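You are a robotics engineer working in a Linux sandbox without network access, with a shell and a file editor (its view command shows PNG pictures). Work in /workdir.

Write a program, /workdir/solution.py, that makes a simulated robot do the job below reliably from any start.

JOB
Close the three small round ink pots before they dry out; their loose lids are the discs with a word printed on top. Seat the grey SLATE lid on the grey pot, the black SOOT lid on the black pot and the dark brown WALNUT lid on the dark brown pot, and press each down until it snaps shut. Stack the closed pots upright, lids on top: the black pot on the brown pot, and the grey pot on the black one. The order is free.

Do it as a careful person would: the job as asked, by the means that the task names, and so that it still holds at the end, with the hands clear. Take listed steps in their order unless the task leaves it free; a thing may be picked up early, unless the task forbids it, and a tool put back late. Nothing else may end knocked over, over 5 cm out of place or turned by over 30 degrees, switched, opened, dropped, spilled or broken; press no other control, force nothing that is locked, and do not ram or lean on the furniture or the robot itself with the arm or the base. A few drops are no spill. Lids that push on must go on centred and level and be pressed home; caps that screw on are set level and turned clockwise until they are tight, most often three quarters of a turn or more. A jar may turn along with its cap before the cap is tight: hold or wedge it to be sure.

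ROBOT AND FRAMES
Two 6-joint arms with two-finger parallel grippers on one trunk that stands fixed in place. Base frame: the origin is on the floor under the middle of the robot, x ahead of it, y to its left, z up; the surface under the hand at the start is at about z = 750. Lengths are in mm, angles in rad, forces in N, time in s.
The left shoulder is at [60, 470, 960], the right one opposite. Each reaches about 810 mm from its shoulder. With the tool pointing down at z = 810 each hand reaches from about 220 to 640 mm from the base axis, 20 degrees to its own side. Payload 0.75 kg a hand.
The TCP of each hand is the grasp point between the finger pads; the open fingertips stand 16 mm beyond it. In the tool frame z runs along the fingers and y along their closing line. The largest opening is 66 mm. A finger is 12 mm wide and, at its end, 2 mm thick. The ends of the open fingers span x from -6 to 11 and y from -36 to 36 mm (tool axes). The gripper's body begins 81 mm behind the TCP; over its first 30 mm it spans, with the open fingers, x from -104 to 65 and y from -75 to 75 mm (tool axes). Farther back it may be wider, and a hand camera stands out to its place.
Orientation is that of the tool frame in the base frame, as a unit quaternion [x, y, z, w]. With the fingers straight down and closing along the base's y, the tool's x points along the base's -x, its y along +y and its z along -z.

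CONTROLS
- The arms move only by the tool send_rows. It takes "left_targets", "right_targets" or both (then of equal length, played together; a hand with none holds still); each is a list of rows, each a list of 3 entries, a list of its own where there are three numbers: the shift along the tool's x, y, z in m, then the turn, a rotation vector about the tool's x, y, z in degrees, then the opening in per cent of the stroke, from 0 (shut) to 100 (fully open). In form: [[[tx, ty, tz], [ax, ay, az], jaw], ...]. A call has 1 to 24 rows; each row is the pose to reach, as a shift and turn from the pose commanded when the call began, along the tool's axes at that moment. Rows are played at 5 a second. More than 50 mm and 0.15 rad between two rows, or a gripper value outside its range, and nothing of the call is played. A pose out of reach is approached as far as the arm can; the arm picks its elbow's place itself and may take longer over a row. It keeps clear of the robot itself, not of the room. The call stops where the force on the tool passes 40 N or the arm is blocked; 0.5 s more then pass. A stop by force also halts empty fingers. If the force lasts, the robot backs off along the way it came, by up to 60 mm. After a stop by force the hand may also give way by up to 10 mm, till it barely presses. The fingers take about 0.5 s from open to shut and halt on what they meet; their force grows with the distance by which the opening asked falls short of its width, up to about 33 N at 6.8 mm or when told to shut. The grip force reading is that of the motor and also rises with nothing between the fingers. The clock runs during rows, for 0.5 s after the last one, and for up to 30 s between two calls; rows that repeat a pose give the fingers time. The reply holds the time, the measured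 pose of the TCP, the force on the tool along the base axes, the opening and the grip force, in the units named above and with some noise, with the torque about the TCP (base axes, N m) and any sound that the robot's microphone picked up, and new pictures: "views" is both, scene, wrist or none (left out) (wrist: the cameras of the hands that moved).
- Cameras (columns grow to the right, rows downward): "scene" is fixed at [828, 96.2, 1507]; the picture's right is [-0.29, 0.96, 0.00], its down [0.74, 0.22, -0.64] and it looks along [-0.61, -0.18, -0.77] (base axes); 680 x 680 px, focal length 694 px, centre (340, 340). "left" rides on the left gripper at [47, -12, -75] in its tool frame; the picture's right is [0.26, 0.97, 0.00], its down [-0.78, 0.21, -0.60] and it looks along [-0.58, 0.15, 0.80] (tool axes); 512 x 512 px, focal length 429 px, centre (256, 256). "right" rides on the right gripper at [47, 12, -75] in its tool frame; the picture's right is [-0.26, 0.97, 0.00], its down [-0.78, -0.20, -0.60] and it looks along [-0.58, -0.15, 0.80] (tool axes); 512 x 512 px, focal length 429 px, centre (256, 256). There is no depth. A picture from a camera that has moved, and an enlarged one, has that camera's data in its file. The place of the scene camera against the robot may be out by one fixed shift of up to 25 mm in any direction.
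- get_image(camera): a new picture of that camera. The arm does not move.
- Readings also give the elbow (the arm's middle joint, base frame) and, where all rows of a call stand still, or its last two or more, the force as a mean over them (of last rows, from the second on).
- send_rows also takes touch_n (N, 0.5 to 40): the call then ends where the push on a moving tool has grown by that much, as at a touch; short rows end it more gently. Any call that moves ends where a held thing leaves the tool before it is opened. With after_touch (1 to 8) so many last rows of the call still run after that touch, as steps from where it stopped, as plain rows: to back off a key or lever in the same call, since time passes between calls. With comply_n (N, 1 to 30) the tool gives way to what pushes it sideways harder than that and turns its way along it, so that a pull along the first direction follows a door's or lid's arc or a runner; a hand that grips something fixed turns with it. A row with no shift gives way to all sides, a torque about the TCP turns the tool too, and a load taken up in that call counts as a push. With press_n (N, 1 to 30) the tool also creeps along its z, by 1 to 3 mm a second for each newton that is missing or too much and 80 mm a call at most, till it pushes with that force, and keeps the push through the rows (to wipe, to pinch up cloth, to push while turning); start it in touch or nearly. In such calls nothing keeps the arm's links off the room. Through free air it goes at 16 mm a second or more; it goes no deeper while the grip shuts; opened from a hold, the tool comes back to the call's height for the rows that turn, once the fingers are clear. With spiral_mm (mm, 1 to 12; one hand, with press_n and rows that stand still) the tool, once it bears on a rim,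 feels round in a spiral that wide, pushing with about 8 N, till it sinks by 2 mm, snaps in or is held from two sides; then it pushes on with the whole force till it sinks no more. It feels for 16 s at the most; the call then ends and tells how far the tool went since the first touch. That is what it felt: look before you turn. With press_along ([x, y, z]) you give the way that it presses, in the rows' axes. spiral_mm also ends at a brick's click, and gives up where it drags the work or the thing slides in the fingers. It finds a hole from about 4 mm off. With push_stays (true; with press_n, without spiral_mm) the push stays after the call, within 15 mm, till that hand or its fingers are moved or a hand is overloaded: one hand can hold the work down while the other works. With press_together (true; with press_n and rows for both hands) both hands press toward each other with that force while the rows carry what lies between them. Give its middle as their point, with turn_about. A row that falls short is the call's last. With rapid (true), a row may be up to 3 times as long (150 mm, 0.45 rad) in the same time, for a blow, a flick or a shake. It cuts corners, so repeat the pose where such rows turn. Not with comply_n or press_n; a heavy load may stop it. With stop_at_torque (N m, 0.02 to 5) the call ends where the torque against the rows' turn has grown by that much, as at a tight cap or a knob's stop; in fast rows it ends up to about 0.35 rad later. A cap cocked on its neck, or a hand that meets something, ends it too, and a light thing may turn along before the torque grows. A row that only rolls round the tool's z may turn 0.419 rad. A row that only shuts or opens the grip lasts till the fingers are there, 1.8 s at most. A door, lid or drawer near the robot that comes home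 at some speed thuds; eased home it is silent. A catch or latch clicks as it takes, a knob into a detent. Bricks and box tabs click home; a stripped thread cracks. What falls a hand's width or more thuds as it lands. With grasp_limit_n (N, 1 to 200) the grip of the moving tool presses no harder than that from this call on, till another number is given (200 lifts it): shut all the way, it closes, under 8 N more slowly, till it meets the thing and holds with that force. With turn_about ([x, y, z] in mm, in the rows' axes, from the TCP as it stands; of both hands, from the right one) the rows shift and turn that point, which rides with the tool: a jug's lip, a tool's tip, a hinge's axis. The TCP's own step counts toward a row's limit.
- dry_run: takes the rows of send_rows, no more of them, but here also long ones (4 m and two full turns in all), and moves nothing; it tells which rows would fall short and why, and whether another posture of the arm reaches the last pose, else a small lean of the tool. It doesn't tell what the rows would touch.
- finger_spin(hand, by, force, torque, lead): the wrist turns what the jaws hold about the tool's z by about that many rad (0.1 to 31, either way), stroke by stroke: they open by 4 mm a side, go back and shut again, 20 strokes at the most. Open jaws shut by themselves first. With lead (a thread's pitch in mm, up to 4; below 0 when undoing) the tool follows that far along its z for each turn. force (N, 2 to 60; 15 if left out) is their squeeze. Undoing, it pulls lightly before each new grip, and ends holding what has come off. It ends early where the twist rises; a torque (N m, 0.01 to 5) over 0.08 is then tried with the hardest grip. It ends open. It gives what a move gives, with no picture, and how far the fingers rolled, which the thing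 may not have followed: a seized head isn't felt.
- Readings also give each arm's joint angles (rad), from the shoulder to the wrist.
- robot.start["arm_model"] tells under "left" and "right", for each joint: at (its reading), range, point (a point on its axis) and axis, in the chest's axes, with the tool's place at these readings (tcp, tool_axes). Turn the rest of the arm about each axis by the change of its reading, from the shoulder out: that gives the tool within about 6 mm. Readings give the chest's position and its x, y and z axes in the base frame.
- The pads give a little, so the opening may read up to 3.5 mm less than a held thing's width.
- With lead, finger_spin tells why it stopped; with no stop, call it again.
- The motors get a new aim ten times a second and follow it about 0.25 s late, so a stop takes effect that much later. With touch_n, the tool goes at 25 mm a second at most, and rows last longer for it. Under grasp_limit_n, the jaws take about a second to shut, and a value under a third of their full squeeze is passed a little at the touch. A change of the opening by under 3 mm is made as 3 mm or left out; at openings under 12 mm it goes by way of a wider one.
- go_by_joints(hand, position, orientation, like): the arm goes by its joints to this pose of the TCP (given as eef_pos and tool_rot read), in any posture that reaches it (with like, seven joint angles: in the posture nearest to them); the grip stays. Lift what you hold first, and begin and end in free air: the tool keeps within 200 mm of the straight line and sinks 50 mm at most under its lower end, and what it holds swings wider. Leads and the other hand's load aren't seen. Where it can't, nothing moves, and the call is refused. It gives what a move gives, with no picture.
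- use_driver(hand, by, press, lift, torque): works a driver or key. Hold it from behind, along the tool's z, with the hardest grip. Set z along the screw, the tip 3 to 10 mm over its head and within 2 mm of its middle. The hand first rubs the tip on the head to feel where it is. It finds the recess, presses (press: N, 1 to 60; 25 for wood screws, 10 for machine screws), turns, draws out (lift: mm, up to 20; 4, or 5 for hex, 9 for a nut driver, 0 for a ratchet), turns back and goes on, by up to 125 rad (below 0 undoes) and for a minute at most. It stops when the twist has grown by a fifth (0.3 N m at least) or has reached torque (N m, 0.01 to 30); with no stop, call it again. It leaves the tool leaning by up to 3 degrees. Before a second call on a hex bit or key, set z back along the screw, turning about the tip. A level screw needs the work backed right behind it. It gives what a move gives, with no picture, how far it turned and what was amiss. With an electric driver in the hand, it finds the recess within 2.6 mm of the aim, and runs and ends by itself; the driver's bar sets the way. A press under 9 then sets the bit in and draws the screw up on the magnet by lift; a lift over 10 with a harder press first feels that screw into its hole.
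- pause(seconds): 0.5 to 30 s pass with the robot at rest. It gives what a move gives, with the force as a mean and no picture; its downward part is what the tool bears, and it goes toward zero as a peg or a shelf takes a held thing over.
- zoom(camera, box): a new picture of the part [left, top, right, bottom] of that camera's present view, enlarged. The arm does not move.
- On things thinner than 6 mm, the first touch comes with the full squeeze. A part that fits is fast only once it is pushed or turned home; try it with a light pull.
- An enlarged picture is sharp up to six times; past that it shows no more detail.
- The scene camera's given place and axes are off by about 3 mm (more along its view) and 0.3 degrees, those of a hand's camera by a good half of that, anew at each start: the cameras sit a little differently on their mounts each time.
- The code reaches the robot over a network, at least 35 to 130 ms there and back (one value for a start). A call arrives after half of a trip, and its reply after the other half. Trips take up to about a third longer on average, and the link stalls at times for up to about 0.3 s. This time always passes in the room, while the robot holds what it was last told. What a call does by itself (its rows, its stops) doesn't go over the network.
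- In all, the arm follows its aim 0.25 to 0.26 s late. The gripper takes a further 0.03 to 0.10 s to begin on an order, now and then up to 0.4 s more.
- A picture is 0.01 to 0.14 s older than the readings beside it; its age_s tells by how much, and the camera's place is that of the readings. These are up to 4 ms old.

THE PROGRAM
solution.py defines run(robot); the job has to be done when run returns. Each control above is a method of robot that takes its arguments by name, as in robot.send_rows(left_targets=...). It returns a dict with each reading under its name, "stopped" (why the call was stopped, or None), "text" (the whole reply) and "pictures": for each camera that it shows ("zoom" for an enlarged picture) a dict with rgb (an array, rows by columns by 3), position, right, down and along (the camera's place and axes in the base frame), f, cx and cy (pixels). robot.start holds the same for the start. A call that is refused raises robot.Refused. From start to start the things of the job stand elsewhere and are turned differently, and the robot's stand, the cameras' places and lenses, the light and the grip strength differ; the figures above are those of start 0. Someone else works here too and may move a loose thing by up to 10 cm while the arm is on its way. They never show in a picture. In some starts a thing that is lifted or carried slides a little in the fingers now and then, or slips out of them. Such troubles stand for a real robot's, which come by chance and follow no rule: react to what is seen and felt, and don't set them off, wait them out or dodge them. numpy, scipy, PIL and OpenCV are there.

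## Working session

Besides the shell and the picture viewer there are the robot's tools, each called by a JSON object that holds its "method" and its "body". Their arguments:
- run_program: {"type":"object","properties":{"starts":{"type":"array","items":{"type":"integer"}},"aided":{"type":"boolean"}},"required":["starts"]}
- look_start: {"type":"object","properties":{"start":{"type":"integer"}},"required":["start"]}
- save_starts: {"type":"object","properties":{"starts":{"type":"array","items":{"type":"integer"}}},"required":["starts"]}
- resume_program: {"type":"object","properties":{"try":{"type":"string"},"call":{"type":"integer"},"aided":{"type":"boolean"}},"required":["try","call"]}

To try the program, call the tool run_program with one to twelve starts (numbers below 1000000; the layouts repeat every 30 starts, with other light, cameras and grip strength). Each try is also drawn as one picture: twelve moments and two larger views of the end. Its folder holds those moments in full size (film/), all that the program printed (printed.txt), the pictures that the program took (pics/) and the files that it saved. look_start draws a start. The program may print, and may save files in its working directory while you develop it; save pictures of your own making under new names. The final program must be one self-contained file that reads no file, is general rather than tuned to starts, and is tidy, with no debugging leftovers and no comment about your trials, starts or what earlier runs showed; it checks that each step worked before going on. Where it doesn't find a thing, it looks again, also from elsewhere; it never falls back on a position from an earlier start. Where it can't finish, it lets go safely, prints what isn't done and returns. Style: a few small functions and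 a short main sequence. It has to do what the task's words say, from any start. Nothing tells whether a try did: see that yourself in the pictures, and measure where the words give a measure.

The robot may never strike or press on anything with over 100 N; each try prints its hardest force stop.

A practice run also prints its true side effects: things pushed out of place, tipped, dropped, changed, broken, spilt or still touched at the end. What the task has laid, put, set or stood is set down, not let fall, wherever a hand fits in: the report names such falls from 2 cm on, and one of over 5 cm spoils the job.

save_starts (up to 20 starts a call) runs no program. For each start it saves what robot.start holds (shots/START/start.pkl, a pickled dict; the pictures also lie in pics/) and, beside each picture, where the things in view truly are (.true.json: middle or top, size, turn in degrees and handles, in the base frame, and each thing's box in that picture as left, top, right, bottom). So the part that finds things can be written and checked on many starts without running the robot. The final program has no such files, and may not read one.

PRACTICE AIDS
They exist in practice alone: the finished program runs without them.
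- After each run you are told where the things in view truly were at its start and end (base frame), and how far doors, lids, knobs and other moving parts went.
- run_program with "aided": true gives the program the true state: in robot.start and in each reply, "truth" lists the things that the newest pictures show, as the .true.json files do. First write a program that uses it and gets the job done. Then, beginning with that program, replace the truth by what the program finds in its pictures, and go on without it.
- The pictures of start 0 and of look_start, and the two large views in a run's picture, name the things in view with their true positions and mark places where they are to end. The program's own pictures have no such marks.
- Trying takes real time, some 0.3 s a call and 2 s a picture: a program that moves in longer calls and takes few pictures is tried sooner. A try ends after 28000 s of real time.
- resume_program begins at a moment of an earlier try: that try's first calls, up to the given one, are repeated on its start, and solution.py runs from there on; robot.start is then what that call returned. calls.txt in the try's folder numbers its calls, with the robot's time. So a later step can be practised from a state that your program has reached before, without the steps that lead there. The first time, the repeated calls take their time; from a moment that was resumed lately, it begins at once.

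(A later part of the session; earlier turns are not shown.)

View /workdir/dev/m.png

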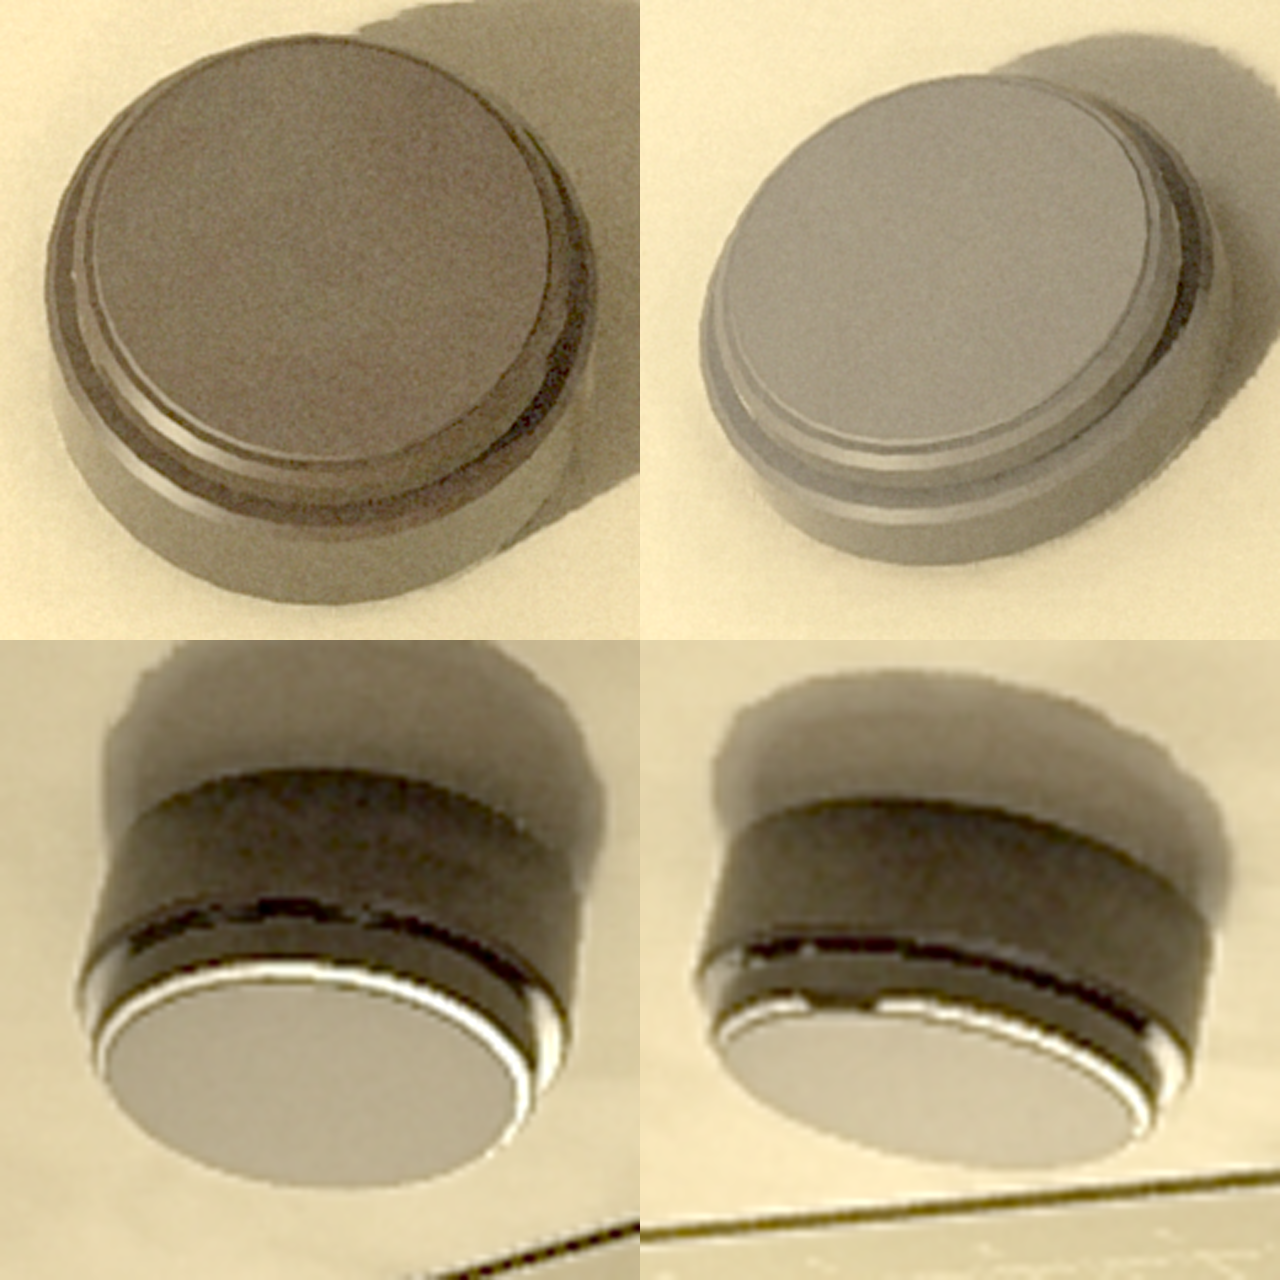

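```bash
cd /workdir; cat > dev/kin.py <<'E'
import numpy as np
from scipy.spatial.transform import Rotation as Rot
np.set_printoptions(precision=2, suppress=True, linewidth=170)
J6=[0,1,3,4,5,6]
class Kin:
    def __init__(s,start,h):
        m=start['arm_model'][h]
        s.q0=np.array(m['at'])[J6]; s.pt=np.array(m['point'])[J6]+[0,0,960]; s.ax=np.array(m['axis'])[J6]
        s.ax/=np.linalg.norm(s.ax,axis=1)[:,None]
        s.p0=np.array(m['tcp'])+[0,0,960]; s.R0=Rot.from_matrix(np.array(m['tool_axes']).T).as_matrix()
    def fk(s,q):
        R=np.eye(3);t=np.zeros(3);A=[];P=[]
        for a,p,d in zip(s.ax,s.pt,q-s.q0):
            A.append(R@a);P.append(R@p+t)
            r=Rot.from_rotvec(a*d).as_matrix(); t=t+R@(p-r@p); R=R@r
        p=R@s.p0+t; A=np.array(A)
        return p,R@s.R0,np.vstack([np.cross(A,p-np.array(P)).T,A.T])
    def ik(s,p,R,q):
        q=q.copy()
        for i in range(30):
            p1,R1,J=s.fk(q); e=np.r_[p-p1,Rot.from_matrix(R@R1.T).as_rotvec()]
            dq=np.linalg.solve(J,e); q+=dq/max(1,np.abs(dq).max()/0.3)
            if np.abs(dq).max()<1e-7: break
        return q
E
cat > dev/a1.py <<'E'
import sys; sys.path.insert(0,'dev')
from kin import *
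import pickle
st=pickle.load(open('shots/0/start.pkl','rb'))
out,log=pickle.load(open('runs/003_start0/log.pkl','rb'))
K=Kin(st,'left'); last=K.q0
for p,R,o in log[:36]:
    q=np.array(o['left_joint angles'])[J6]
    p1,R1,J=K.fk(q)
    qm=K.ik(np.array(o['left_eef_pos']),Rot.from_quat(o['left_tool_rot']).as_matrix(),q)
    qc=K.ik(p,R,q)
    tau=J.T@np.r_[np.array(o['left_ft_force'])/1000,o['left_moment']]
    print('fk',p1-o['left_eef_pos'],'mv',((q-last)*1000).round(),'q-qc',((q-qc)*1000).round(),'tau',tau)
    last=q
E
python3 dev/a1.py
```

```text
fk [-0.27 -0.72 -0.08] mv [ -83.   91.  282.    6. -400. -915.] q-qc [  0. -12.  -8.   5.   6.  -1.] tau [ 0.42 -3.23 -2.95  0.08 -0.49 -0.03]
fk [ 0.13 -0.11 -0.22] mv [  -2.   70.   33.    0. -102.   -1.] q-qc [ -2. -12.  -9.   5.   8.  -2.] tau [-0.36 -2.7  -2.72 -0.22 -0.59 -0.03]
fk [-0.66  0.13 -0.46] mv [  2.  40.  13.   2. -52.   0.] q-qc [  0. -12.  -6.   7.   6.  -2.] tau [-0.45 -2.49 -2.62 -0.29 -0.65 -0.07]
fk [-0.01 -0.2   0.06] mv [   1. -269.  345.   -9. -478.    6.] q-qc [  1.  20. -10.  -2.  12.   4.] tau [-0.43  0.4  -4.19 -0.04 -2.11  0.03]
fk [ 0.14 -0.31  0.3 ] mv [  -1.   59.   30.    5. -128.   -3.] q-qc [  0. -16.  -6.   3.   5.   1.] tau [-0.25 -3.23 -3.47 -0.09 -1.09 -0.05]
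fk [ 0.13 -0.42  0.61] mv [  0.  51.   5.   2. -55.   0.] q-qc [  0. -17.  -7.   5.   8.   1.] tau [ 0.14 -2.91 -3.07 -0.01 -0.95 -0.03]
fk [-0.05 -0.26  0.15] mv [-152.  -49. -232.    0.  752.   -5.] q-qc [ 4. 19.  7.  5. -7. -4.] tau [0.09 3.57 2.94 0.11 0.34 0.03]
fk [ 0.06 -0.5   0.01] mv [ -2.  44.  19.  -2. -98.   0.] q-qc [  2. -13. -11.   3.   8.  -4.] tau [-0.03 -2.42 -2.73  0.02 -0.61  0.  ]
fk [ 0.03 -0.37  0.33] mv [  0.  38.  16.   0. -56.   2.] q-qc [  2. -17.  -8.   3.   7.  -2.] tau [-0.01 -2.93 -2.85 -0.01 -0.56 -0.04]
fk [ 0.28  0.13 -0.18] mv [  -2. -265.  307.   11. -438.  -11.] q-qc [  0.  24. -16.  14.  14. -13.] tau [-0.09  0.44 -3.94  0.02 -1.92  0.03]
fk [-0.09  0.29 -0.35] mv [   0.   66.   42.    5. -145.   -3.] q-qc [  0. -14.  -6.  19.   5. -16.] tau [-0.06 -2.69 -2.66 -0.05 -0.75 -0.04]
fk [-0.16  0.25 -0.33] mv [  0.  53.   9.   9. -63. -11.] q-qc [  0. -18.  -6.  27.   8. -27.] tau [-0.42 -2.63 -3.05 -0.09 -0.95 -0.06]
fk [-0.22  0.   -0.3 ] mv [ 0.  5.  0.  9. -3. -9.] q-qc [  2. -15.  -3.  32.   4. -30.] tau [ 0.32 -1.66 -0.71 -0.02 -0.1  -0.05]
fk [-0.29 -0.19 -0.1 ] mv [ 0.  0.  0.  3.  0. -3.] q-qc [  4. -16.   0.  31.   3. -27.] tau [ 0.31 -1.28 -0.08 -0.05  0.18 -0.07]
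fk [0.03 0.06 0.27] mv [-2.  3.  0.  2.  0. -5.] q-qc [  4. -15.   3.  29.   1. -26.] tau [ 1.04 -0.71  1.89  0.09  0.93  0.  ]
fk [-0.45  0.11  0.07] mv [ -3.   2.   0.   9.   0. -11.] q-qc [  3. -15.   6.  34.  -0. -31.] tau [ 0.56 -0.78  1.67 -0.02  0.89 -0.06]
fk [-0.41  0.26  0.07] mv [-2.  0.  0.  3.  0. -5.] q-qc [  3. -16.   9.  33.  -2. -31.] tau [ 0.8  -0.34  2.88  0.03  1.21 -0.04]
fk [-0.42 -0.11 -0.17] mv [ -3.   2.  -2.   9.   2. -12.] q-qc [  2. -16.  10.  38.  -1. -37.] tau [ 0.62  0.46  4.14 -0.01  1.66 -0.04]
fk [ 0.04  0.51 -0.16] mv [-2.  3. -5.  0.  1.  0.] q-qc [  2. -15.   8.  34.  -1. -32.] tau [ 0.59  0.6   4.65 -0.    1.9  -0.03]
fk [ 0.13  0.39 -0.23] mv [-2.  4. -4.  3.  0. -7.] q-qc [  1. -13.   7.  34.  -3. -34.] tau [ 0.57  0.1   4.17 -0.04  1.7  -0.07]
fk [-0.35  0.53 -0.4 ] mv [ 0.  0.  0. -1.  2.  3.] q-qc [ -0. -11.   4.  36.   1. -36.] tau [-0.13  0.4   3.54  0.05  1.36  0.07]
fk [0.21 0.11 0.03] mv [ 0.  0. -2.  0.  0.  0.] q-qc [ -2.  -9.  -1.  40.   2. -41.] tau [-0.44 -0.08  0.99  0.07  0.37  0.1 ]
fk [-0.06 -0.33  0.12] mv [ 2.  0.  0. -6.  0.  7.] q-qc [ -2.  -7.  -4.  38.   3. -40.] tau [-0.6  -0.75 -0.28  0.   -0.09  0.05]
fk [ 0.09 -0.25  0.21] mv [ 2.  0.  0. -7.  0.  7.] q-qc [ -2.  -6.  -7.  35.   5. -38.] tau [-0.81 -1.53 -2.47 -0.03 -0.91  0.04]
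fk [-0.27  0.37 -0.42] mv [0. 0. 2. 0. 0. 2.] q-qc [ -4.  -4.  -8.  39.   6. -42.] tau [-0.76 -1.49 -3.32 -0.01 -1.21  0.05]
fk [ 0.17  0.05 -0.19] mv [ 3.  0.  2. -7. -2. 10.] q-qc [ -3.  -2.  -9.  36.   6. -38.] tau [-0.55 -1.55 -3.05  0.05 -1.01  0.08]
fk [ 0.16  0.24 -0.06] mv [ 0.  0.  5.  0. -3.  0.] q-qc [ -5.  -1.  -7.  40.   4. -44.] tau [-0.15 -1.5  -3.38 -0.01 -1.18 -0.  ]
fk [-0.2   0.13 -0.21] mv [ 4.  0.  5. -5. -2.  9.] q-qc [ -3.   1.  -5.  39.   3. -41.] tau [-0.86 -0.88 -2.95 -0.01 -1.05  0.06]
fk [-0.1   0.03 -0.11] mv [0. 0. 0. 0. 0. 0.] q-qc [ -3.   4.  -5.  39.   0. -41.] tau [-0.68 -0.13 -2.19 -0.03 -1.    0.02]
fk [ 0.14 -0.01 -0.11] mv [ 0.  0.  0. -2.  0.  0.] q-qc [ -3.   7.  -4.  37.  -3. -41.] tau [-0.61 -0.09 -2.42 -0.   -1.29  0.05]
fk [ 0.18 -0.05 -0.05] mv [ 0.  0.  0. -1.  4.  5.] q-qc [ -3.  10.  -4.  36.  -3. -36.] tau [-0.55  1.33 -1.31  0.02 -0.95  0.06]
fk [ 0.63 -0.21  0.71] mv [ 1. -2.  0. -4.  3.  2.] q-qc [ -2.  11.  -4.  32.  -3. -34.] tau [-0.27  1.5  -1.09 -0.05 -0.86 -0.03]
fk [0.07 0.24 0.22] mv [0. 0. 2. 0. 2. 0.] q-qc [ -2.  13.  -1.  32.  -4. -34.] tau [ 0.07  2.02 -1.52 -0.01 -1.11 -0.03]
fk [-0.06  0.13  0.08] mv [ 0.  0.  0.  4.  3. -3.] q-qc [ -2.  16.  -1.  36.  -4. -37.] tau [ 0.13  2.33 -1.08  0.02 -0.93  0.  ]
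fk [-0.06  0.14 -0.14] mv [ 0. -2.  0. -2.  4.  1.] q-qc [ -2.  17.  -0.  34.  -4. -36.] tau [-0.42  2.14 -1.05  0.   -0.93  0.04]
fk [ 0.21 -0.03  0.  ] mv [ 0. -3.  0.  0.  2.  0.] q-qc [ -2.  17.  -0.  34.  -5. -36.] tau [-0.67  1.96 -1.34 -0.04 -1.08  0.03]
```

```bash
cd /workdir; cat > dev/arm0.py <<'E'
import numpy as np, pickle
from scipy.spatial.transform import Rotation as Rot
from kin import *
SH={'left':np.array([60,470.]),'right':np.array([60,-470.])}
def frame(yaw,tilt):
    return Rot.from_euler('z',yaw).as_matrix()@Rot.from_euler('y',-tilt).as_matrix()@np.diag([-1.,1,-1])
def rv(R): return Rot.from_matrix(R).as_rotvec()
PLAY=np.array([2,14,7,2,4,1])*1e-3
class Arm:
    def __init__(s,robot,h,log):
        s.r=robot;s.h=h;s.K=Kin(robot.start,h);s.read(robot.start);s.cp=s.p.copy();s.cR=s.R.copy();s.log=log;s.jaw=100;s.qc=s.q.copy()
    def read(s,o):
        s.o=o;s.p=np.array(o[s.h+'_eef_pos']);s.R=Rot.from_quat(o[s.h+'_tool_rot']).as_matrix()
        s.q=s.K.ik(s.p,s.R,np.array(o[s.h+'_joint angles'])[J6]); s.F=np.array(o[s.h+'_ft_force'])
    def raw(s,p,R,jaw=None,step=30,views='none',hold=0,tag='',**kw):
        if jaw is not None: s.jaw=jaw
        d=s.cR.T@(p-s.cp);w=rv(s.cR.T@R)
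        n=int(max(1,np.ceil(np.linalg.norm(d)/step),np.ceil(np.linalg.norm(w)/0.14)))
        rows=[[list(d/1000*k/n),list(np.degrees(w)*k/n),s.jaw] for k in list(range(1,n+1))+[n]*hold]
        o=s.r.send_rows(**{s.h+'_targets':rows},views=views,**kw)
        s.cp=p.copy();s.cR=R.copy();s.read(o);s.qc=s.K.ik(p,R,s.q)
        s.log.append(dict(h=s.h,cp=p,cR=R,o=o,tag=tag))
        if o['stopped']: print('STOP',o['stopped'])
        return o
    def go(s,p,R,**kw):
        qt=s.K.ik(p,R,s.q); dq=qt-s.q
        qc=qt+PLAY*np.clip(dq/1e-3,-1,1)
        cp,cR,_=s.K.fk(qc)
        o=s.raw(cp,cR,**kw)
        print(s.h,'t',o['clock'],'to',p,'err',s.p-p,'rot',np.degrees(rv(s.R@R.T)),'dq',(dq*1e3).round(),'lag',((qc-s.q)*1e3).round(),'F',s.F)
        return o
E
cat > solution.py <<'E'
import sys; sys.path.insert(0,'/workdir/dev')
from arm0 import *
def run(robot):
    T={t['name']:t for t in robot.start['truth'] if 'ink' in t['name']}
    rng=np.random.default_rng(int(robot.start['left_eef_pos'][0]*10))
    log=[]; A={h:Arm(robot,h,log) for h in SH}
    def park(h):
        a=A[h]; sg=1 if h=='left' else -1
        a.raw(np.r_[a.cp[:2],max(a.cp[2],930)],a.cR)
        a.raw(np.array([330,sg*470.,950]),frame(0,0),step=45)
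    for h in SH: park(h)
    o=robot.get_image(camera='scene'); sc=o['pictures']['scene']; zs={'scene':o}
    for n,t in T.items():
        d=np.array(t['centre'])-sc['position'];u=sc['cx']+sc['f']*d@sc['right']/(d@sc['along']);v=sc['cy']+sc['f']*d@sc['down']/(d@sc['along'])
        u=int(np.clip(u,56,624));v=int(np.clip(v,56,624))
        zs[n]=robot.zoom(camera='scene',box=[u-56,v-56,u+56,v+56])
    for h,a in A.items():
        for n,t in T.items():
            c=np.array(t['centre']);c[2]=t['foot_top_z'][1];rho=np.linalg.norm(c[:2]-SH[h])
            if rho>670: continue
            yaw=np.arctan2(*(c[:2]-SH[h])[::-1])+rng.uniform(-.5,.5)
            tilt=np.arcsin(np.clip((rho-550)/200,0,1))
            R=frame(yaw,tilt)
            for k,hh in enumerate([120,50]):
                a.go(c-hh*R[:,2]+np.r_[rng.uniform(-4,4,2),0],R,views='wrist',tag=n,step=40)
            if rng.random()<0.4:
                for k in range(3):
                    tg=a.p+rng.uniform(-2,2,3)
                    a.go(tg,R,hold=1)
                    a.go(tg,R,hold=1,views='wrist',tag=n)
            a.go(c-120*R[:,2],R)
        park(h)
    pickle.dump((robot.start,zs,log),open('log.pkl','wb'))
E
```

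```text
(no output)
```

{"method": "run_program", "body": {"starts": [2,5,17], "aided": true}}

```text
start 2: the program ran to its end; ended at 75 s after 63 calls; force stops 0; side effects: none; picture: runs/004_start2/film.png
truly, at the start (base frame, mm): walnut ink pot middle [489.0, 76.0, 758.0], turned -99.0 degrees; soot ink pot middle [490.0, 4.0, 759.0], turned 150.0 degrees; slate ink pot middle [458.0, -197.0, 757.0], turned 160.0 degrees; walnut ink pot lid middle [360.0, 140.0, 753.0], turned -90.0 degrees; soot ink pot lid middle [360.0, 0.0, 753.0], turned -90.0 degrees; slate ink pot lid middle [360.0, -140.0, 753.0], turned -90.0 degrees; washi tape roll middle [410.0, -260.0, 757.0], turned -90.0 degrees; journal card middle [635.0, 79.0, 766.0], turned 114.0 degrees; chipboard card middle [595.0, 295.0, 750.0], turned -87.0 degrees; red album page middle [644.0, 63.0, 766.0], turned to 180.5 degrees (shut 0.0, open 180.0); album tie middle [659.0, -207.0, 753.0]; album tie middle [643.0, 181.0, 752.0]; album cover middle [642.0, 63.0, 756.0], turned to 180.5 degrees (shut 0.0, open 180.0)
truly, at the end (base frame, mm): walnut ink pot middle [489.0, 76.0, 758.0], turned -99.0 degrees; soot ink pot middle [490.0, 4.0, 759.0], turned 150.0 degrees; slate ink pot middle [458.0, -197.0, 757.0], turned 160.0 degrees; walnut ink pot lid middle [360.0, 140.0, 753.0], turned -90.0 degrees; soot ink pot lid middle [360.0, 0.0, 753.0], turned -90.0 degrees; washi tape roll middle [410.0, -260.0, 757.0], turned -90.0 degrees; rubber stamp middle [575.0, -525.0, 764.0], turned -84.0 degrees; rubber stamp middle [635.0, -522.0, 764.0], turned -95.0 degrees; slate ink pot lid middle [360.0, -140.0, 753.0], turned -90.0 degrees; ink pad lid middle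 [725.0, -525.0, 764.0], turned -90.0 degrees; ink pad middle [725.0, -525.0, 757.0], turned -90.0 degrees
truly, parts that move: red album page turns from 0 (shut) to 180 (open) degrees: 180.5 at the start, 180.5 to 180.5 on the way, 180.5 at the end; album cover turns from 0 (shut) to 180 (open) degrees: 180.5 at the start, 180.5 to 180.5 on the way, 180.5 at the end; striped album page turns from 0 (shut) to 180 (open) degrees: -0 at the start, -0 to -0 on the way, -0 at the end; olive album page turns from 0 (shut) to 180 (open) degrees: -0 at the start, -0 to -0 on the way, -0 at the end; brown album page turns from 0 (shut) to 180 (open) degrees: -0 at the start, -0 to -0 on the way, -0 at the end
 -2.   1.  -7.   1.] F [ -9.7 -12.9  -2.7]
right t 56.7 to [356.57  -3.1  807.59] err [ 0.03 -2.3  -8.19] rot [-0.63  0.18 -0.03] dq [  2. -14.  21.  -1.  -9.   3.] lag [  3. -27.   4.   2.   1.   0.] F [ 6.1  9.8 -5. ]
right t 57.7 to [356.57  -3.1  807.59] err [-1.17 -2.3  -6.89] rot [-0.91  0.41 -0.03] dq [  1. -13.  -3.   4.   5.  -1.] lag [  2. -28.  -5.   5.  -2.  -3.] F [-2.3 -5.  -7.1]
right t 58.8 to [354.1   -5.05 801.7 ] err [-0.8  -2.65 -8.8 ] rot [-0.75  0.37 -0.03] dq [  1. -16.  29.   3. -30.  -0.] lag [  3. -29.   4.   4.  -1.  -0.] F [14.3 22.7 -3.8]
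right t 59.8 to [354.1   -5.05 801.7 ] err [-0.4  -1.85 -5.5 ] rot [-0.75  0.37 -0.03] dq [  1. -15.  -3.   2.   3.  -0.] lag [  2. -27.  -1.   4.  -3.  -1.] F [-5.4 -8.5 -5.1]
right t 61.0 to [357.92  -4.05 876.91] err [ -1.92  -1.85 -13.01] rot [-1.4   0.78 -0.03] dq [  -4.  -94. -103.    2.  182.   -5.] lag [ -4. -39.  -4.   4.  -2.  -4.] F [-1.7 -1.7 -9. ]
right t 62.9 to [ 361.74 -142.37  877.  ] err [-0.74 -0.23 -4.7 ] rot [-0.51  0.25  0.39] dq [-176. -374.  616.   -1. -233.  546.] lag [ -4. -25.   7.   1.  -3.   4.] F [13.5 15.  -3.9]
right t 64.2 to [ 362.02 -143.79  807.  ] err [-0.02  0.69  2.1 ] rot [ 0.13 -0.09  0.17] dq [  -5.  108.   67.    3. -185.    1.] lag [-3. 18.  8.  1. -6.  3.] F [2.4 4.  5.8]
right t 65.2 to [ 363.03 -144.53  809.48] err [-0.33 -0.97 -2.08] rot [-0.06  0.34  0.17] dq [-4. -0. -1. -1.  4. -0.] lag [ 1. -7. -8. -5.  4.  8.] F [-6.9 -7.2 -3.6]
right t 66.2 to [ 363.03 -144.53  809.48] err [-0.33 -0.77 -1.68] rot [-0.25  0.07  0.03] dq [ 3. -4. -1. -4.  0.  8.] lag [  2. -17.  -8.   1.   1.  -0.] F [-1.9 -2.7 -5.9]
right t 67.3 to [ 361.34 -144.54  807.75] err [ 0.76  0.24 -0.75] rot [0.11 0.02 0.03] dq [ 2. -3.  6.  3. -7.  2.] lag [  4. -17.   9.  -0.  -2.   4.] F [ 9.9 10.8 -2.7]
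right t 68.3 to [ 361.34 -144.54  807.75] err [ 0.56  0.14 -0.85] rot [0.   0.   0.03] dq [ 2. -3.  2. -2.  2.  3.] lag [  3. -17.   9.  -2.   5.   2.] F [10.   9.  -4.4]
right t 69.3 to [ 363.39 -143.43  808.2 ] err [ 0.01 -0.27 -0.3 ] rot [0.05 0.36 0.05] dq [-1.  2. -9. -0.  7. -0.] lag [ 1. 12. -5. -6. -0.  7.] F [-12.9 -12.6   1.7]
right t 70.4 to [ 363.39 -143.43  808.2 ] err [ 0.41  0.13 -0.3 ] rot [0.11 0.02 0.05] dq [ 3. -2.  2. -6. -4.  8.] lag [  3. -15.   8.  -4.  -2.   4.] F [ 9.3  8.8 -2.1]
right t 71.6 to [ 360. -140.  877.] err [-1.  -1.1 -6.3] rot [-0.65  0.34  0.03] dq [  12. -119.  -63.   -2.  183.   14.] lag [  1. -26. -10.   2.   7.  -1.] F [-0.8 -2.8 -9.5]

start 5: the program ran to its end; ended at 99 s after 84 calls; force stops 0; side effects: none; picture: runs/004_start5/film.png
truly, at the start (base frame, mm): walnut ink pot middle [464.0, 140.0, 758.0], turned 167.0 degrees; soot ink pot middle [432.0, -13.0, 759.0], turned 130.0 degrees; slate ink pot middle [492.0, -174.0, 757.0], turned -169.0 degrees; walnut ink pot lid middle [360.0, 90.0, 753.0], turned -90.0 degrees; soot ink pot lid middle [360.0, -50.0, 753.0], turned -90.0 degrees; slate ink pot lid middle [360.0, -190.0, 753.0], turned -90.0 degrees; washi tape roll middle [410.0, -310.0, 757.0], turned -90.0 degrees; album tie middle [659.0, -257.0, 753.0]; album tie middle [678.0, -280.0, 753.0]; striped album page middle [710.0, -133.0, 782.0], turned to -0.0 degrees (shut 0.0, open 180.0); olive album page middle [707.0, -133.0, 773.0], turned to -0.0 degrees (shut 0.0, open 180.0); grid craft mat middle [709.0, -279.0, 751.0], turned -90.0 degrees; lace tag middle [717.0, -122.0, 785.0], turned -44.0 degrees; brown album page middle [708.0, -133.0, 764.0], turned to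 -0.0 degrees (shut 0.0, open 180.0); paper bag album middle [706.0, -130.0, 767.0], turned -66.0 degrees; floral pull-out card middle [754.0, -211.0, 785.0], turned -66.0 degrees
truly, at the end (base frame, mm): walnut ink pot middle [464.0, 140.0, 758.0], turned 167.0 degrees; soot ink pot middle [432.0, -13.0, 759.0], turned 130.0 degrees; slate ink pot middle [492.0, -174.0, 757.0], turned -169.0 degrees; walnut ink pot lid middle [360.0, 90.0, 753.0], turned -90.0 degrees; soot ink pot lid middle [360.0, -50.0, 753.0], turned -90.0 degrees; washi tape roll middle [410.0, -310.0, 757.0], turned -90.0 degrees; rubber stamp middle [575.0, -575.0, 764.0], turned -84.0 degrees; slate ink pot lid middle [360.0, -190.0, 753.0], turned -90.0 degrees; rubber stamp middle [635.0, -572.0, 764.0], turned -95.0 degrees; chipboard card middle [595.0, 245.0, 750.0], turned -87.0 degrees; album tie middle [659.0, -257.0, 753.0]; album tie middle [678.0, -280.0, 753.0]; ink pad lid middle [725.0, -575.0, 764.0], turned -90.0 degrees; ink pad middle [725.0, -575.0, 757.0], turned -90.0 degrees
truly, parts that move: striped album page turns from 0 (shut) to 180 (open) degrees: -0 at the start, -0 to -0 on the way, -0 at the end; olive album page turns from 0 (shut) to 180 (open) degrees: -0 at the start, -0 to -0 on the way, -0 at the end; brown album page turns from 0 (shut) to 180 (open) degrees: -0 at the start, -0 to -0 on the way, -0 at the end; red album page turns from 0 (shut) to 180 (open) degrees: 180.5 at the start, 180.5 to 180.5 on the way, 180.5 at the end; album cover turns from 0 (shut) to 180 (open) degrees: 180.5 at the start, 180.5 to 180.5 on the way, 180.5 at the end
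.] F [ -6.1 -10.2   2.9]
right t 80.1 to [354.53  67.25 802.22] err [ 1.17 -3.75 -6.12] rot [-0.87  0.05 -0.12] dq [  11.  215. -148.   26.  -64.  -14.] lag [  5.   6. -10.  12.  -6.  -6.] F [-11.2 -16.8   3.7]
right t 81.3 to [347.22  40.45 865.54] err [  1.58  -2.65 -12.14] rot [-1.17  0.38  0.03] dq [ -12. -198.  126.    6.   60.   -8.] lag [  2. -37.  11.   7.   1.   1.] F [10.6 18.6 -4.4]
right t 83.3 to [356.36 -52.27 877.  ] err [-0.46 -1.23 -3.  ] rot [-0.68 -0.13  0.44] dq [ -58.  -33.  -86. -182.  512.  655.] lag [ -5. -19.  -9.   7.   2.   3.] F [-4.  -5.9 -7.8]
right t 84.5 to [361.04 -47.47 807.  ] err [ 0.66 -1.63  0.4 ] rot [-0.43 -0.16 -0.03] dq [  -5.  115.   27.    9. -151.    0.] lag [-2. 15.  7.  9. -9. -3.] F [1.2 4.5 5.5]
right t 85.5 to [360.1  -48.18 807.79] err [ 0.6  -0.92 -1.49] rot [-0.43 -0.16 -0.14] dq [ 1. -4.  7.  7. -7. -3.] lag [  1. -18.   9.   9.  -7.  -7.] F [11.2 13.7 -2.2]
right t 86.6 to [360.1  -48.18 807.79] err [ 0.3  -1.22 -1.99] rot [-0.47 -0.05 -0.14] dq [-1. -4.  2.  7. -3. -6.] lag [ -1. -19.   8.   8.  -7.  -6.] F [ 9.1 14.1 -2.4]
right t 87.6 to [362.26 -47.97 805.63] err [ 0.54 -0.13 -2.43] rot [-0.32 -0.12 -0.03] dq [-3.  4. -6.  6. -3. -8.] lag [-3.  7. -3.  8. -5. -5.] F [-13.9 -16.6   1.3]
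right t 88.7 to [362.26 -47.97 805.63] err [ 0.64 -0.73 -1.83] rot [-0.4   0.09 -0.03] dq [-1. -7.  4.  6. -1. -4.] lag [ -1. -21.  13.   5.  -9.  -2.] F [ 9.1 12.3 -2. ]
right t 89.7 to [361.15 -49.02 804.32] err [ 0.95 -0.98 -3.02] rot [-0.36 -0.01 -0.18] dq [  1. -10.  17.   3. -14.  -1.] lag [  3. -22.  10.   6.  -5.  -4.] F [12.1 16.3 -1.8]
right t 90.8 to [361.15 -49.02 804.32] err [ 0.45 -1.08 -3.52] rot [-0.36 -0.01 -0.18] dq [ 1. -8.  3.  4. -1. -4.] lag [  2. -21.   8.   6.  -1.  -6.] F [11.4 14.7 -2.3]
right t 92.0 to [360. -50. 877.] err [-0.7 -1.9 -9.3] rot [-1.14  0.43 -0.18] dq [   1. -113.  -63.    4.  171.   -4.] lag [  1. -33.  -6.   8.   1.  -7.] F [-1.8 -3.  -8.8]
right t 93.5 to [ 358.66 -193.7   877.  ] err [ 0.74  1.6  -1.2 ] rot [-0.36 -0.01 -0.02] dq [-205. -360.  579.    5. -239. -186.] lag [ -6. -23.  16.   7.  -9.  -8.] F [11.3 12.6 -1.6]
right t 94.7 to [ 360.13 -190.93  807.  ] err [1.07 0.73 1.  ] rot [-0.25  0.03  0.09] dq [  -1.  133.   59.    5. -196.   -5.] lag [ -3.  11.  16.   6. -14.  -3.] F [3.3 3.5 5.6]
right t 96.0 to [ 360. -190.  877.] err [ 1.2 -1.1 -5.4] rot [-0.62  0.38  0.09] dq [   1. -134.  -56.    4.  187.    0.] lag [  4. -30.  -2.   6.   3.   2.] F [-2.1 -2.6 -8.9]

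start 17: the program ran to its end; ended at 78 s after 66 calls; force stops 0; side effects: none; picture: runs/004_start17/film.png
truly, at the start (base frame, mm): walnut ink pot middle [315.0, 150.0, 758.0], turned -169.0 degrees; soot ink pot middle [421.0, -24.0, 759.0], turned -178.0 degrees; slate ink pot middle [461.0, -261.0, 757.0], turned -130.0 degrees; walnut ink pot lid middle [310.0, 90.0, 753.0], turned -90.0 degrees; soot ink pot lid middle [310.0, -50.0, 753.0], turned -90.0 degrees; washi tape roll middle [360.0, -310.0, 757.0], turned -90.0 degrees; slate ink pot lid middle [310.0, -190.0, 753.0], turned -90.0 degrees; album tie middle [609.0, -257.0, 753.0]; journal card middle [585.0, 30.0, 766.0], turned 114.0 degrees; red album page middle [594.0, 13.0, 766.0], turned to 180.5 degrees (shut 0.0, open 180.0); album tie middle [593.0, 131.0, 752.0]; chipboard card middle [545.0, 245.0, 750.0], turned -87.0 degrees; album tie middle [628.0, -280.0, 753.0]; album cover middle [592.0, 13.0, 756.0], turned to 180.5 degrees (shut 0.0, open 180.0); album tie middle [612.0, 124.0, 752.0]; striped album page middle [660.0, -133.0, 782.0], turned to -0.0 degrees (shut 0.0, open 180.0)
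truly, at the end (base frame, mm): walnut ink pot middle [315.0, 150.0, 758.0], turned -169.0 degrees; soot ink pot middle [421.0, -24.0, 759.0], turned -178.0 degrees; slate ink pot middle [461.0, -261.0, 757.0], turned -130.0 degrees; walnut ink pot lid middle [310.0, 90.0, 753.0], turned -90.0 degrees; soot ink pot lid middle [310.0, -50.0, 753.0], turned -90.0 degrees; washi tape roll middle [360.0, -310.0, 757.0], turned -90.0 degrees; colored pencil middle [335.0, 634.0, 753.0], turned -117.0 degrees; torn blotted tag middle [528.0, 515.0, 750.0], turned -76.0 degrees; rubber stamp middle [525.0, -575.0, 764.0], turned -84.0 degrees; chipboard tag middle [535.0, 380.0, 750.0], turned -2.0 degrees; colored pencil middle [348.0, 701.0, 753.0], turned -103.0 degrees; rubber stamp middle [585.0, -572.0, 764.0], turned -95.0 degrees; slate ink pot lid middle [310.0, -190.0, 753.0], turned -90.0 degrees; colored pencil middle [355.0, 745.0, 753.0], turned -97.0 degrees; chipboard card middle [545.0, 245.0, 750.0], turned -87.0 degrees; hole punch lever middle [687.0, 510.0, 825.0], turned to -0.0 degrees (shut 0.0, open 22.0)
truly, parts that move: red album page turns from 0 (shut) to 180 (open) degrees: 180.5 at the start, 180.5 to 180.5 on the way, 180.5 at the end; album cover turns from 0 (shut) to 180 (open) degrees: 180.5 at the start, 180.5 to 180.5 on the way, 180.5 at the end; striped album page turns from 0 (shut) to 180 (open) degrees: -0 at the start, -0 to -0 on the way, -0 at the end; olive album page turns from 0 (shut) to 180 (open) degrees: -0 at the start, -0 to -0 on the way, -0 at the end; hole punch lever turns from 0 (shut) to 22 (open) degrees: -0 at the start, -0 to -0 on the way, -0 at the end; brown album page turns from 0 (shut) to 180 (open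) degrees: -0 at the start, -0 to -0 on the way, -0 at the end
.1]
right t 59.7 to [307.57  63.43 798.78] err [ 0.43 -1.43 -5.68] rot [-0.98 -0.05 -0.11] dq [ -1. -15.  11.  13. -11.  -8.] lag [ -3. -28.  17.  16. -14. -12.] F [ 7.4 14.8 -3.3]
right t 61.0 to [303.93  52.53 870.84] err [ -3.03  -3.63 -10.84] rot [-1.36  0.42 -0.28] dq [  -5. -160.   27.    1.  119.    6.] lag [ -6. -26.  -5.  10.   4. -11.] F [ 5.2 10.2 -5.4]
right t 62.6 to [311.44 -51.08 877.  ] err [-1.44 -0.82 -8.1 ] rot [-0.86  0.24  0.33] dq [ -75. -127.  135. -111.  272.  536.] lag [ -5. -30.   5.   2.   6.   2.] F [ 9.4 15.6 -4.3]
right t 63.8 to [309.1  -46.55 807.  ] err [ 1.7  -0.85 -0.9 ] rot [-0.62 -0.03 -0.07] dq [   5.   99.   49.    4. -163.   10.] lag [  3.   7.  17.   9. -16.  -2.] F [1.9 2.8 4.6]
right t 65.0 to [310. -50. 877.] err [-1.3 -2.4 -7.6] rot [-1.06  0.4   0.08] dq [  -4. -121.  -42.    7.  154.   -8.] lag [ -3. -28. -10.   6.   2.  -2.] F [-0.4  0.  -8.5]
right t 66.4 to [ 309.46 -191.84  877.  ] err [-1.86  2.14 -0.9 ] rot [-0.25  0.07  0.09] dq [-195. -353.  548.    4. -215.  239.] lag [-11. -19.  11.   4.  -7.  -7.] F [ 8.7 10.9 -2. ]
right t 67.6 to [ 311.28 -193.2   807.  ] err [-1.38  0.6   1.5 ] rot [-0.22 -0.05 -0.14] dq [ -15.  143.   66.    2. -213.  -15.] lag [ -8.  18.   8.   7. -11. -12.] F [1.5 2.7 5.7]
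right t 68.7 to [ 310.34 -194.25  808.63] err [-0.94 -0.25 -2.53] rot [-0.22 -0.05 -0.14] dq [ -6.  -4.   6.   5.  -5. -11.] lag [ -5. -19.   4.   7.   2. -10.] F [10.1 10.9 -5.6]
right t 69.7 to [ 310.34 -194.25  808.63] err [-0.14  0.35 -1.03] rot [-0.36  0.04 -0.14] dq [-3. -5. -3.  5.  6. -9.] lag [ -5. -19.  -3.   7.  -0. -10.] F [-1.5 -1.4 -7.5]
right t 70.7 to [ 311.82 -192.97  808.94] err [1.28 1.47 1.76] rot [-0.11 -0.02 -0.14] dq [ -4.  -1.  -4.   5.   0. -10.] lag [ -3. -15.   3.   4. -10.  -6.] F [-3.1 -3.4 -6.8]
right t 71.7 to [ 311.82 -192.97  808.94] err [ 0.08 -1.03 -0.64] rot [-0.11 -0.02 -0.14] dq [ -1.  -1.  10.   2. -10.  -5.] lag [ -1. -14.   5.   4.  -2.  -4.] F [ 7.2  9.7 -4.6]
right t 72.8 to [ 311.67 -194.35  807.59] err [ 0.33 -1.35 -0.69] rot [-0.22 -0.05 -0.25] dq [-1.  0.  3.  2. -4. -5.] lag [-1.  1.  5.  7. -4. -7.] F [-2.1 -1.   0. ]
right t 73.8 to [ 311.67 -194.35  807.59] err [1.73 0.45 1.01] rot [ 0.02 -0.11  0.11] dq [ 1. -1. -2.  5.  0. -6.] lag [  4. -13.  -2.   4.  -3.   2.] F [-1.2 -2.6 -5. ]
right t 75.0 to [ 310. -190.  877.] err [ 0.9 -0.1 -4.6] rot [-0.16  0.2   0.11] dq [  13. -141.  -67.    2.  209.   14.] lag [  4. -26.  -7.   1.  12.   6.] F [ 0.  -0.8 -9.5]
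```

```bash
cd /workdir; cat > dev/a2.py <<'E'
import sys; sys.path.insert(0,'dev')
from kin import *
import pickle
import matplotlib
E
python3 -c "import matplotlib" ; python3 -c "import sklearn"; python3 -c "import torch"; python3 -c "import skimage"; cat > dev/a2.py <<'E'
import sys; sys.path.insert(0,'dev')
from kin import *
import pickle
for s in [2,5,17]:
  st,zs,log=pickle.load(open(f'runs/004_start{s}/log.pkl','rb'))
  for h in ['left','right']:
    K=Kin(st,h); last=K.q0; D=[]
    for i,l in enumerate(log):
        if l['h']!=h: continue
        o=l['o'];q=np.array(o[h+'_joint angles'])[J6]
        p1,R1,J=K.fk(q); qc=K.ik(l['cp'],l['cR'],q)
        tau=J.T@np.r_[np.array(o[h+'_ft_force'])/1000,o[h+'_moment']]
        D.append(np.r_[(q-last)*1e3,(qc-q)*1e3,tau,np.linalg.norm(p1[:2]-K.pt[0][:2]),q]); last=q
    D=np.array(D)
    print(s,h,len(D))
    for j in range(6):
        A=np.c_[D[:,6+j],np.ones(len(D))]; c=np.linalg.lstsq(A,D[:,12+j],rcond=None)[0]; r=D[:,12+j]-A@c
        txt=f'  j{j} k={c[0]*1e3:7.1f} Nm/rad off={-c[1]/c[0]:6.1f} res={r.std():.2f}'
        for sg in (1,-1):
            m=D[:,j]*sg>2.5
            txt+=f' | {sg:2d}: lag {np.median(D[m,6+j]):6.1f} sd {D[m,6+j].std():4.1f} tau {np.median(D[m,12+j]):5.2f}'
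        if j<3 or j==4: print(txt)
    if s==5 and h=='right':
        m=np.abs(D[:,1])>2.5
        print(np.c_[D[m,18],D[m,1],D[m,7],D[m,13],D[m,2],D[m,8],D[m,14]].round(1))
E
python3 dev/a2.py
```

```text
2 left 22
  j0 k=  -37.5 Nm/rad off=  -2.0 res=0.30 |  1: lag    4.1 sd  1.3 tau -0.21 | -1: lag   -2.1 sd  1.3 tau  0.07
  j1 k=  -46.3 Nm/rad off=   1.4 res=2.17 |  1: lag   15.5 sd  2.7 tau -0.49 | -1: lag  -32.3 sd  8.4 tau  0.43
  j2 k= -347.5 Nm/rad off=  -0.0 res=1.92 |  1: lag    8.5 sd  3.1 tau -4.42 | -1: lag  -12.9 sd  6.5 tau  2.97
  j4 k=  109.4 Nm/rad off=   0.9 res=2.50 |  1: lag    2.7 sd  3.0 tau  0.11 | -1: lag   -6.4 sd  5.3 tau -0.86
2 right 34
  j0 k=  -47.0 Nm/rad off=   1.3 res=0.29 |  1: lag    2.3 sd  1.2 tau -0.08 | -1: lag   -2.3 sd  1.5 tau  0.19
  j1 k=  -43.8 Nm/rad off=   4.3 res=2.21 |  1: lag   14.1 sd 14.6 tau  1.26 | -1: lag  -27.7 sd  7.1 tau  1.76
  j2 k= -389.5 Nm/rad off=   0.6 res=2.33 |  1: lag    7.1 sd  4.9 tau -4.58 | -1: lag   -6.1 sd  6.1 tau  4.27
  j4 k=   67.5 Nm/rad off=   7.1 res=2.55 |  1: lag    1.8 sd  4.2 tau  0.22 | -1: lag   -3.7 sd  5.6 tau -2.44
5 left 40
  j0 k=  -38.0 Nm/rad off=  -1.2 res=0.37 |  1: lag    2.3 sd  0.9 tau -0.14 | -1: lag   -2.2 sd  3.8 tau  0.22
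  j1 k=   -5.5 Nm/rad off=  38.4 res=1.90 |  1: lag   10.5 sd 10.8 tau  1.61 | -1: lag  -28.3 sd  7.6 tau  0.14
  j2 k= -275.2 Nm/rad off=  -0.1 res=2.69 |  1: lag    6.1 sd  6.1 tau -4.45 | -1: lag   -7.9 sd  7.2 tau  4.54
  j4 k=   -3.4 Nm/rad off=-269.9 res=2.51 |  1: lag    0.3 sd  5.5 tau -0.01 | -1: lag   -5.4 sd  3.6 tau -2.51
5 right 37
  j0 k=   -9.8 Nm/rad off=   5.3 res=0.38 |  1: lag    5.4 sd  1.4 tau  0.23 | -1: lag   -1.7 sd  3.5 tau  0.01
  j1 k=  -27.2 Nm/rad off=   4.8 res=2.40 |  1: lag    8.1 sd 10.3 tau  1.76 | -1: lag  -26.1 sd 11.4 tau  1.77
  j2 k= -427.7 Nm/rad off=   1.1 res=2.75 |  1: lag    9.2 sd  5.5 tau -5.16 | -1: lag   -5.2 sd  4.1 tau  3.94
  j4 k=   75.9 Nm/rad off=   5.3 res=2.82 |  1: lag    1.3 sd  4.3 tau  0.36 | -1: lag   -3.0 sd  6.8 tau -0.76
[[  271.5  -509.    -13.2    -0.5   634.      3.1    -4.6]
 [  565.1   909.      5.3     3.8 -1067.    -10.5     7.2]
 [  577.8   140.      9.2     2.1   -26.    -15.1     6.4]
 [  576.2     3.    -23.6    -2.3    16.      9.6    -5.8]
 [  577.6     4.      3.8     3.2    -6.     -2.8     7.2]
 [  565.4  -122.    -34.2     5.1   -34.     -7.2     3.6]
 [  524.6   -37.    -25.     -1.     47.      2.8    -5.4]
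 [  523.1    70.     13.9    -3.4    98.      1.6    -3. ]
 [  523.4     8.      7.7     2.5    -9.     -1.9     6.7]
 [  521.8   -86.    -27.1     4.5   -79.    -14.1     3.2]
 [  581.8   -64.      3.3    -0.3   190.      2.9     2.8]
 [  609.7   223.      6.      1.5  -144.    -10.2     5.6]
 [  584.3  -176.    -35.8    -0.1   123.      9.6    -5.3]
 [  510.6   -28.    -17.7     4.2   -85.    -10.      3.9]
 [  517.6   115.     15.2    -3.1    28.      5.     -2.6]
 [  519.1    10.      8.5     2.5    -8.     -5.2     6.6]
 [  514.2   -95.    -32.3     4.5   -64.     -4.8     3.1]
 [  408.2  -350.    -23.6    -0.4   570.     16.9    -5.2]
 [  411.1   136.     10.1    -2.7    49.     17.3    -2.9]
 [  410.1  -121.    -28.7     3.6   -57.     -4.6     3.1]
 [  411.3   -62.    -29.      3.7   -74.     -3.5     3.1]
 [  272.1  -482.     -6.2    -0.5   487.      0.1    -4.6]]
17 left 22
  j0 k=  -37.4 Nm/rad off=   3.6 res=0.36 |  1: lag    0.5 sd  3.1 tau  0.08 | -1: lag   -4.1 sd  2.3 tau  0.23
  j1 k=  -38.9 Nm/rad off=   5.5 res=1.69 |  1: lag   18.9 sd  3.8 tau  0.50 | -1: lag  -26.6 sd  8.1 tau  0.13
  j2 k= -297.8 Nm/rad off=  -3.2 res=2.51 |  1: lag    5.7 sd  7.1 tau -4.42 | -1: lag  -10.1 sd  7.8 tau  3.44
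  j4 k=   20.9 Nm/rad off=  28.9 res=2.69 |  1: lag    2.2 sd  3.8 tau -0.40 | -1: lag   -4.3 sd  7.5 tau -0.32
17 right 37
  j0 k=  -27.3 Nm/rad off=  -2.9 res=0.25 |  1: lag    0.8 sd  2.0 tau -0.09 | -1: lag   -3.3 sd  3.7 tau  0.09
  j1 k=  -40.8 Nm/rad off=  -1.0 res=1.87 |  1: lag   17.1 sd  7.0 tau -2.25 | -1: lag  -23.0 sd  5.4 tau  1.61
  j2 k= -232.0 Nm/rad off=  -3.8 res=2.05 |  1: lag    5.8 sd  6.4 tau -3.88 | -1: lag   -8.5 sd  9.6 tau  2.25
  j4 k=   45.3 Nm/rad off=  18.7 res=1.91 |  1: lag    3.4 sd  7.0 tau -0.24 | -1: lag   -4.6 sd  3.7 tau -2.00Traceback (most recent call last):
  File "<string>", line 1, in <module>
    import matplotlib
ModuleNotFoundError: No module named 'matplotlib'
Traceback (most recent call last):
  File "<string>", line 1, in <module>
    import sklearn
ModuleNotFoundError: No module named 'sklearn'
Traceback (most recent call last):
  File "<string>", line 1, in <module>
    import torch
ModuleNotFoundError: No module named 'torch'
Traceback (most recent call last):
  File "<string>", line 1, in <module>
    import skimage
ModuleNotFoundError: No module named 'skimage'
```

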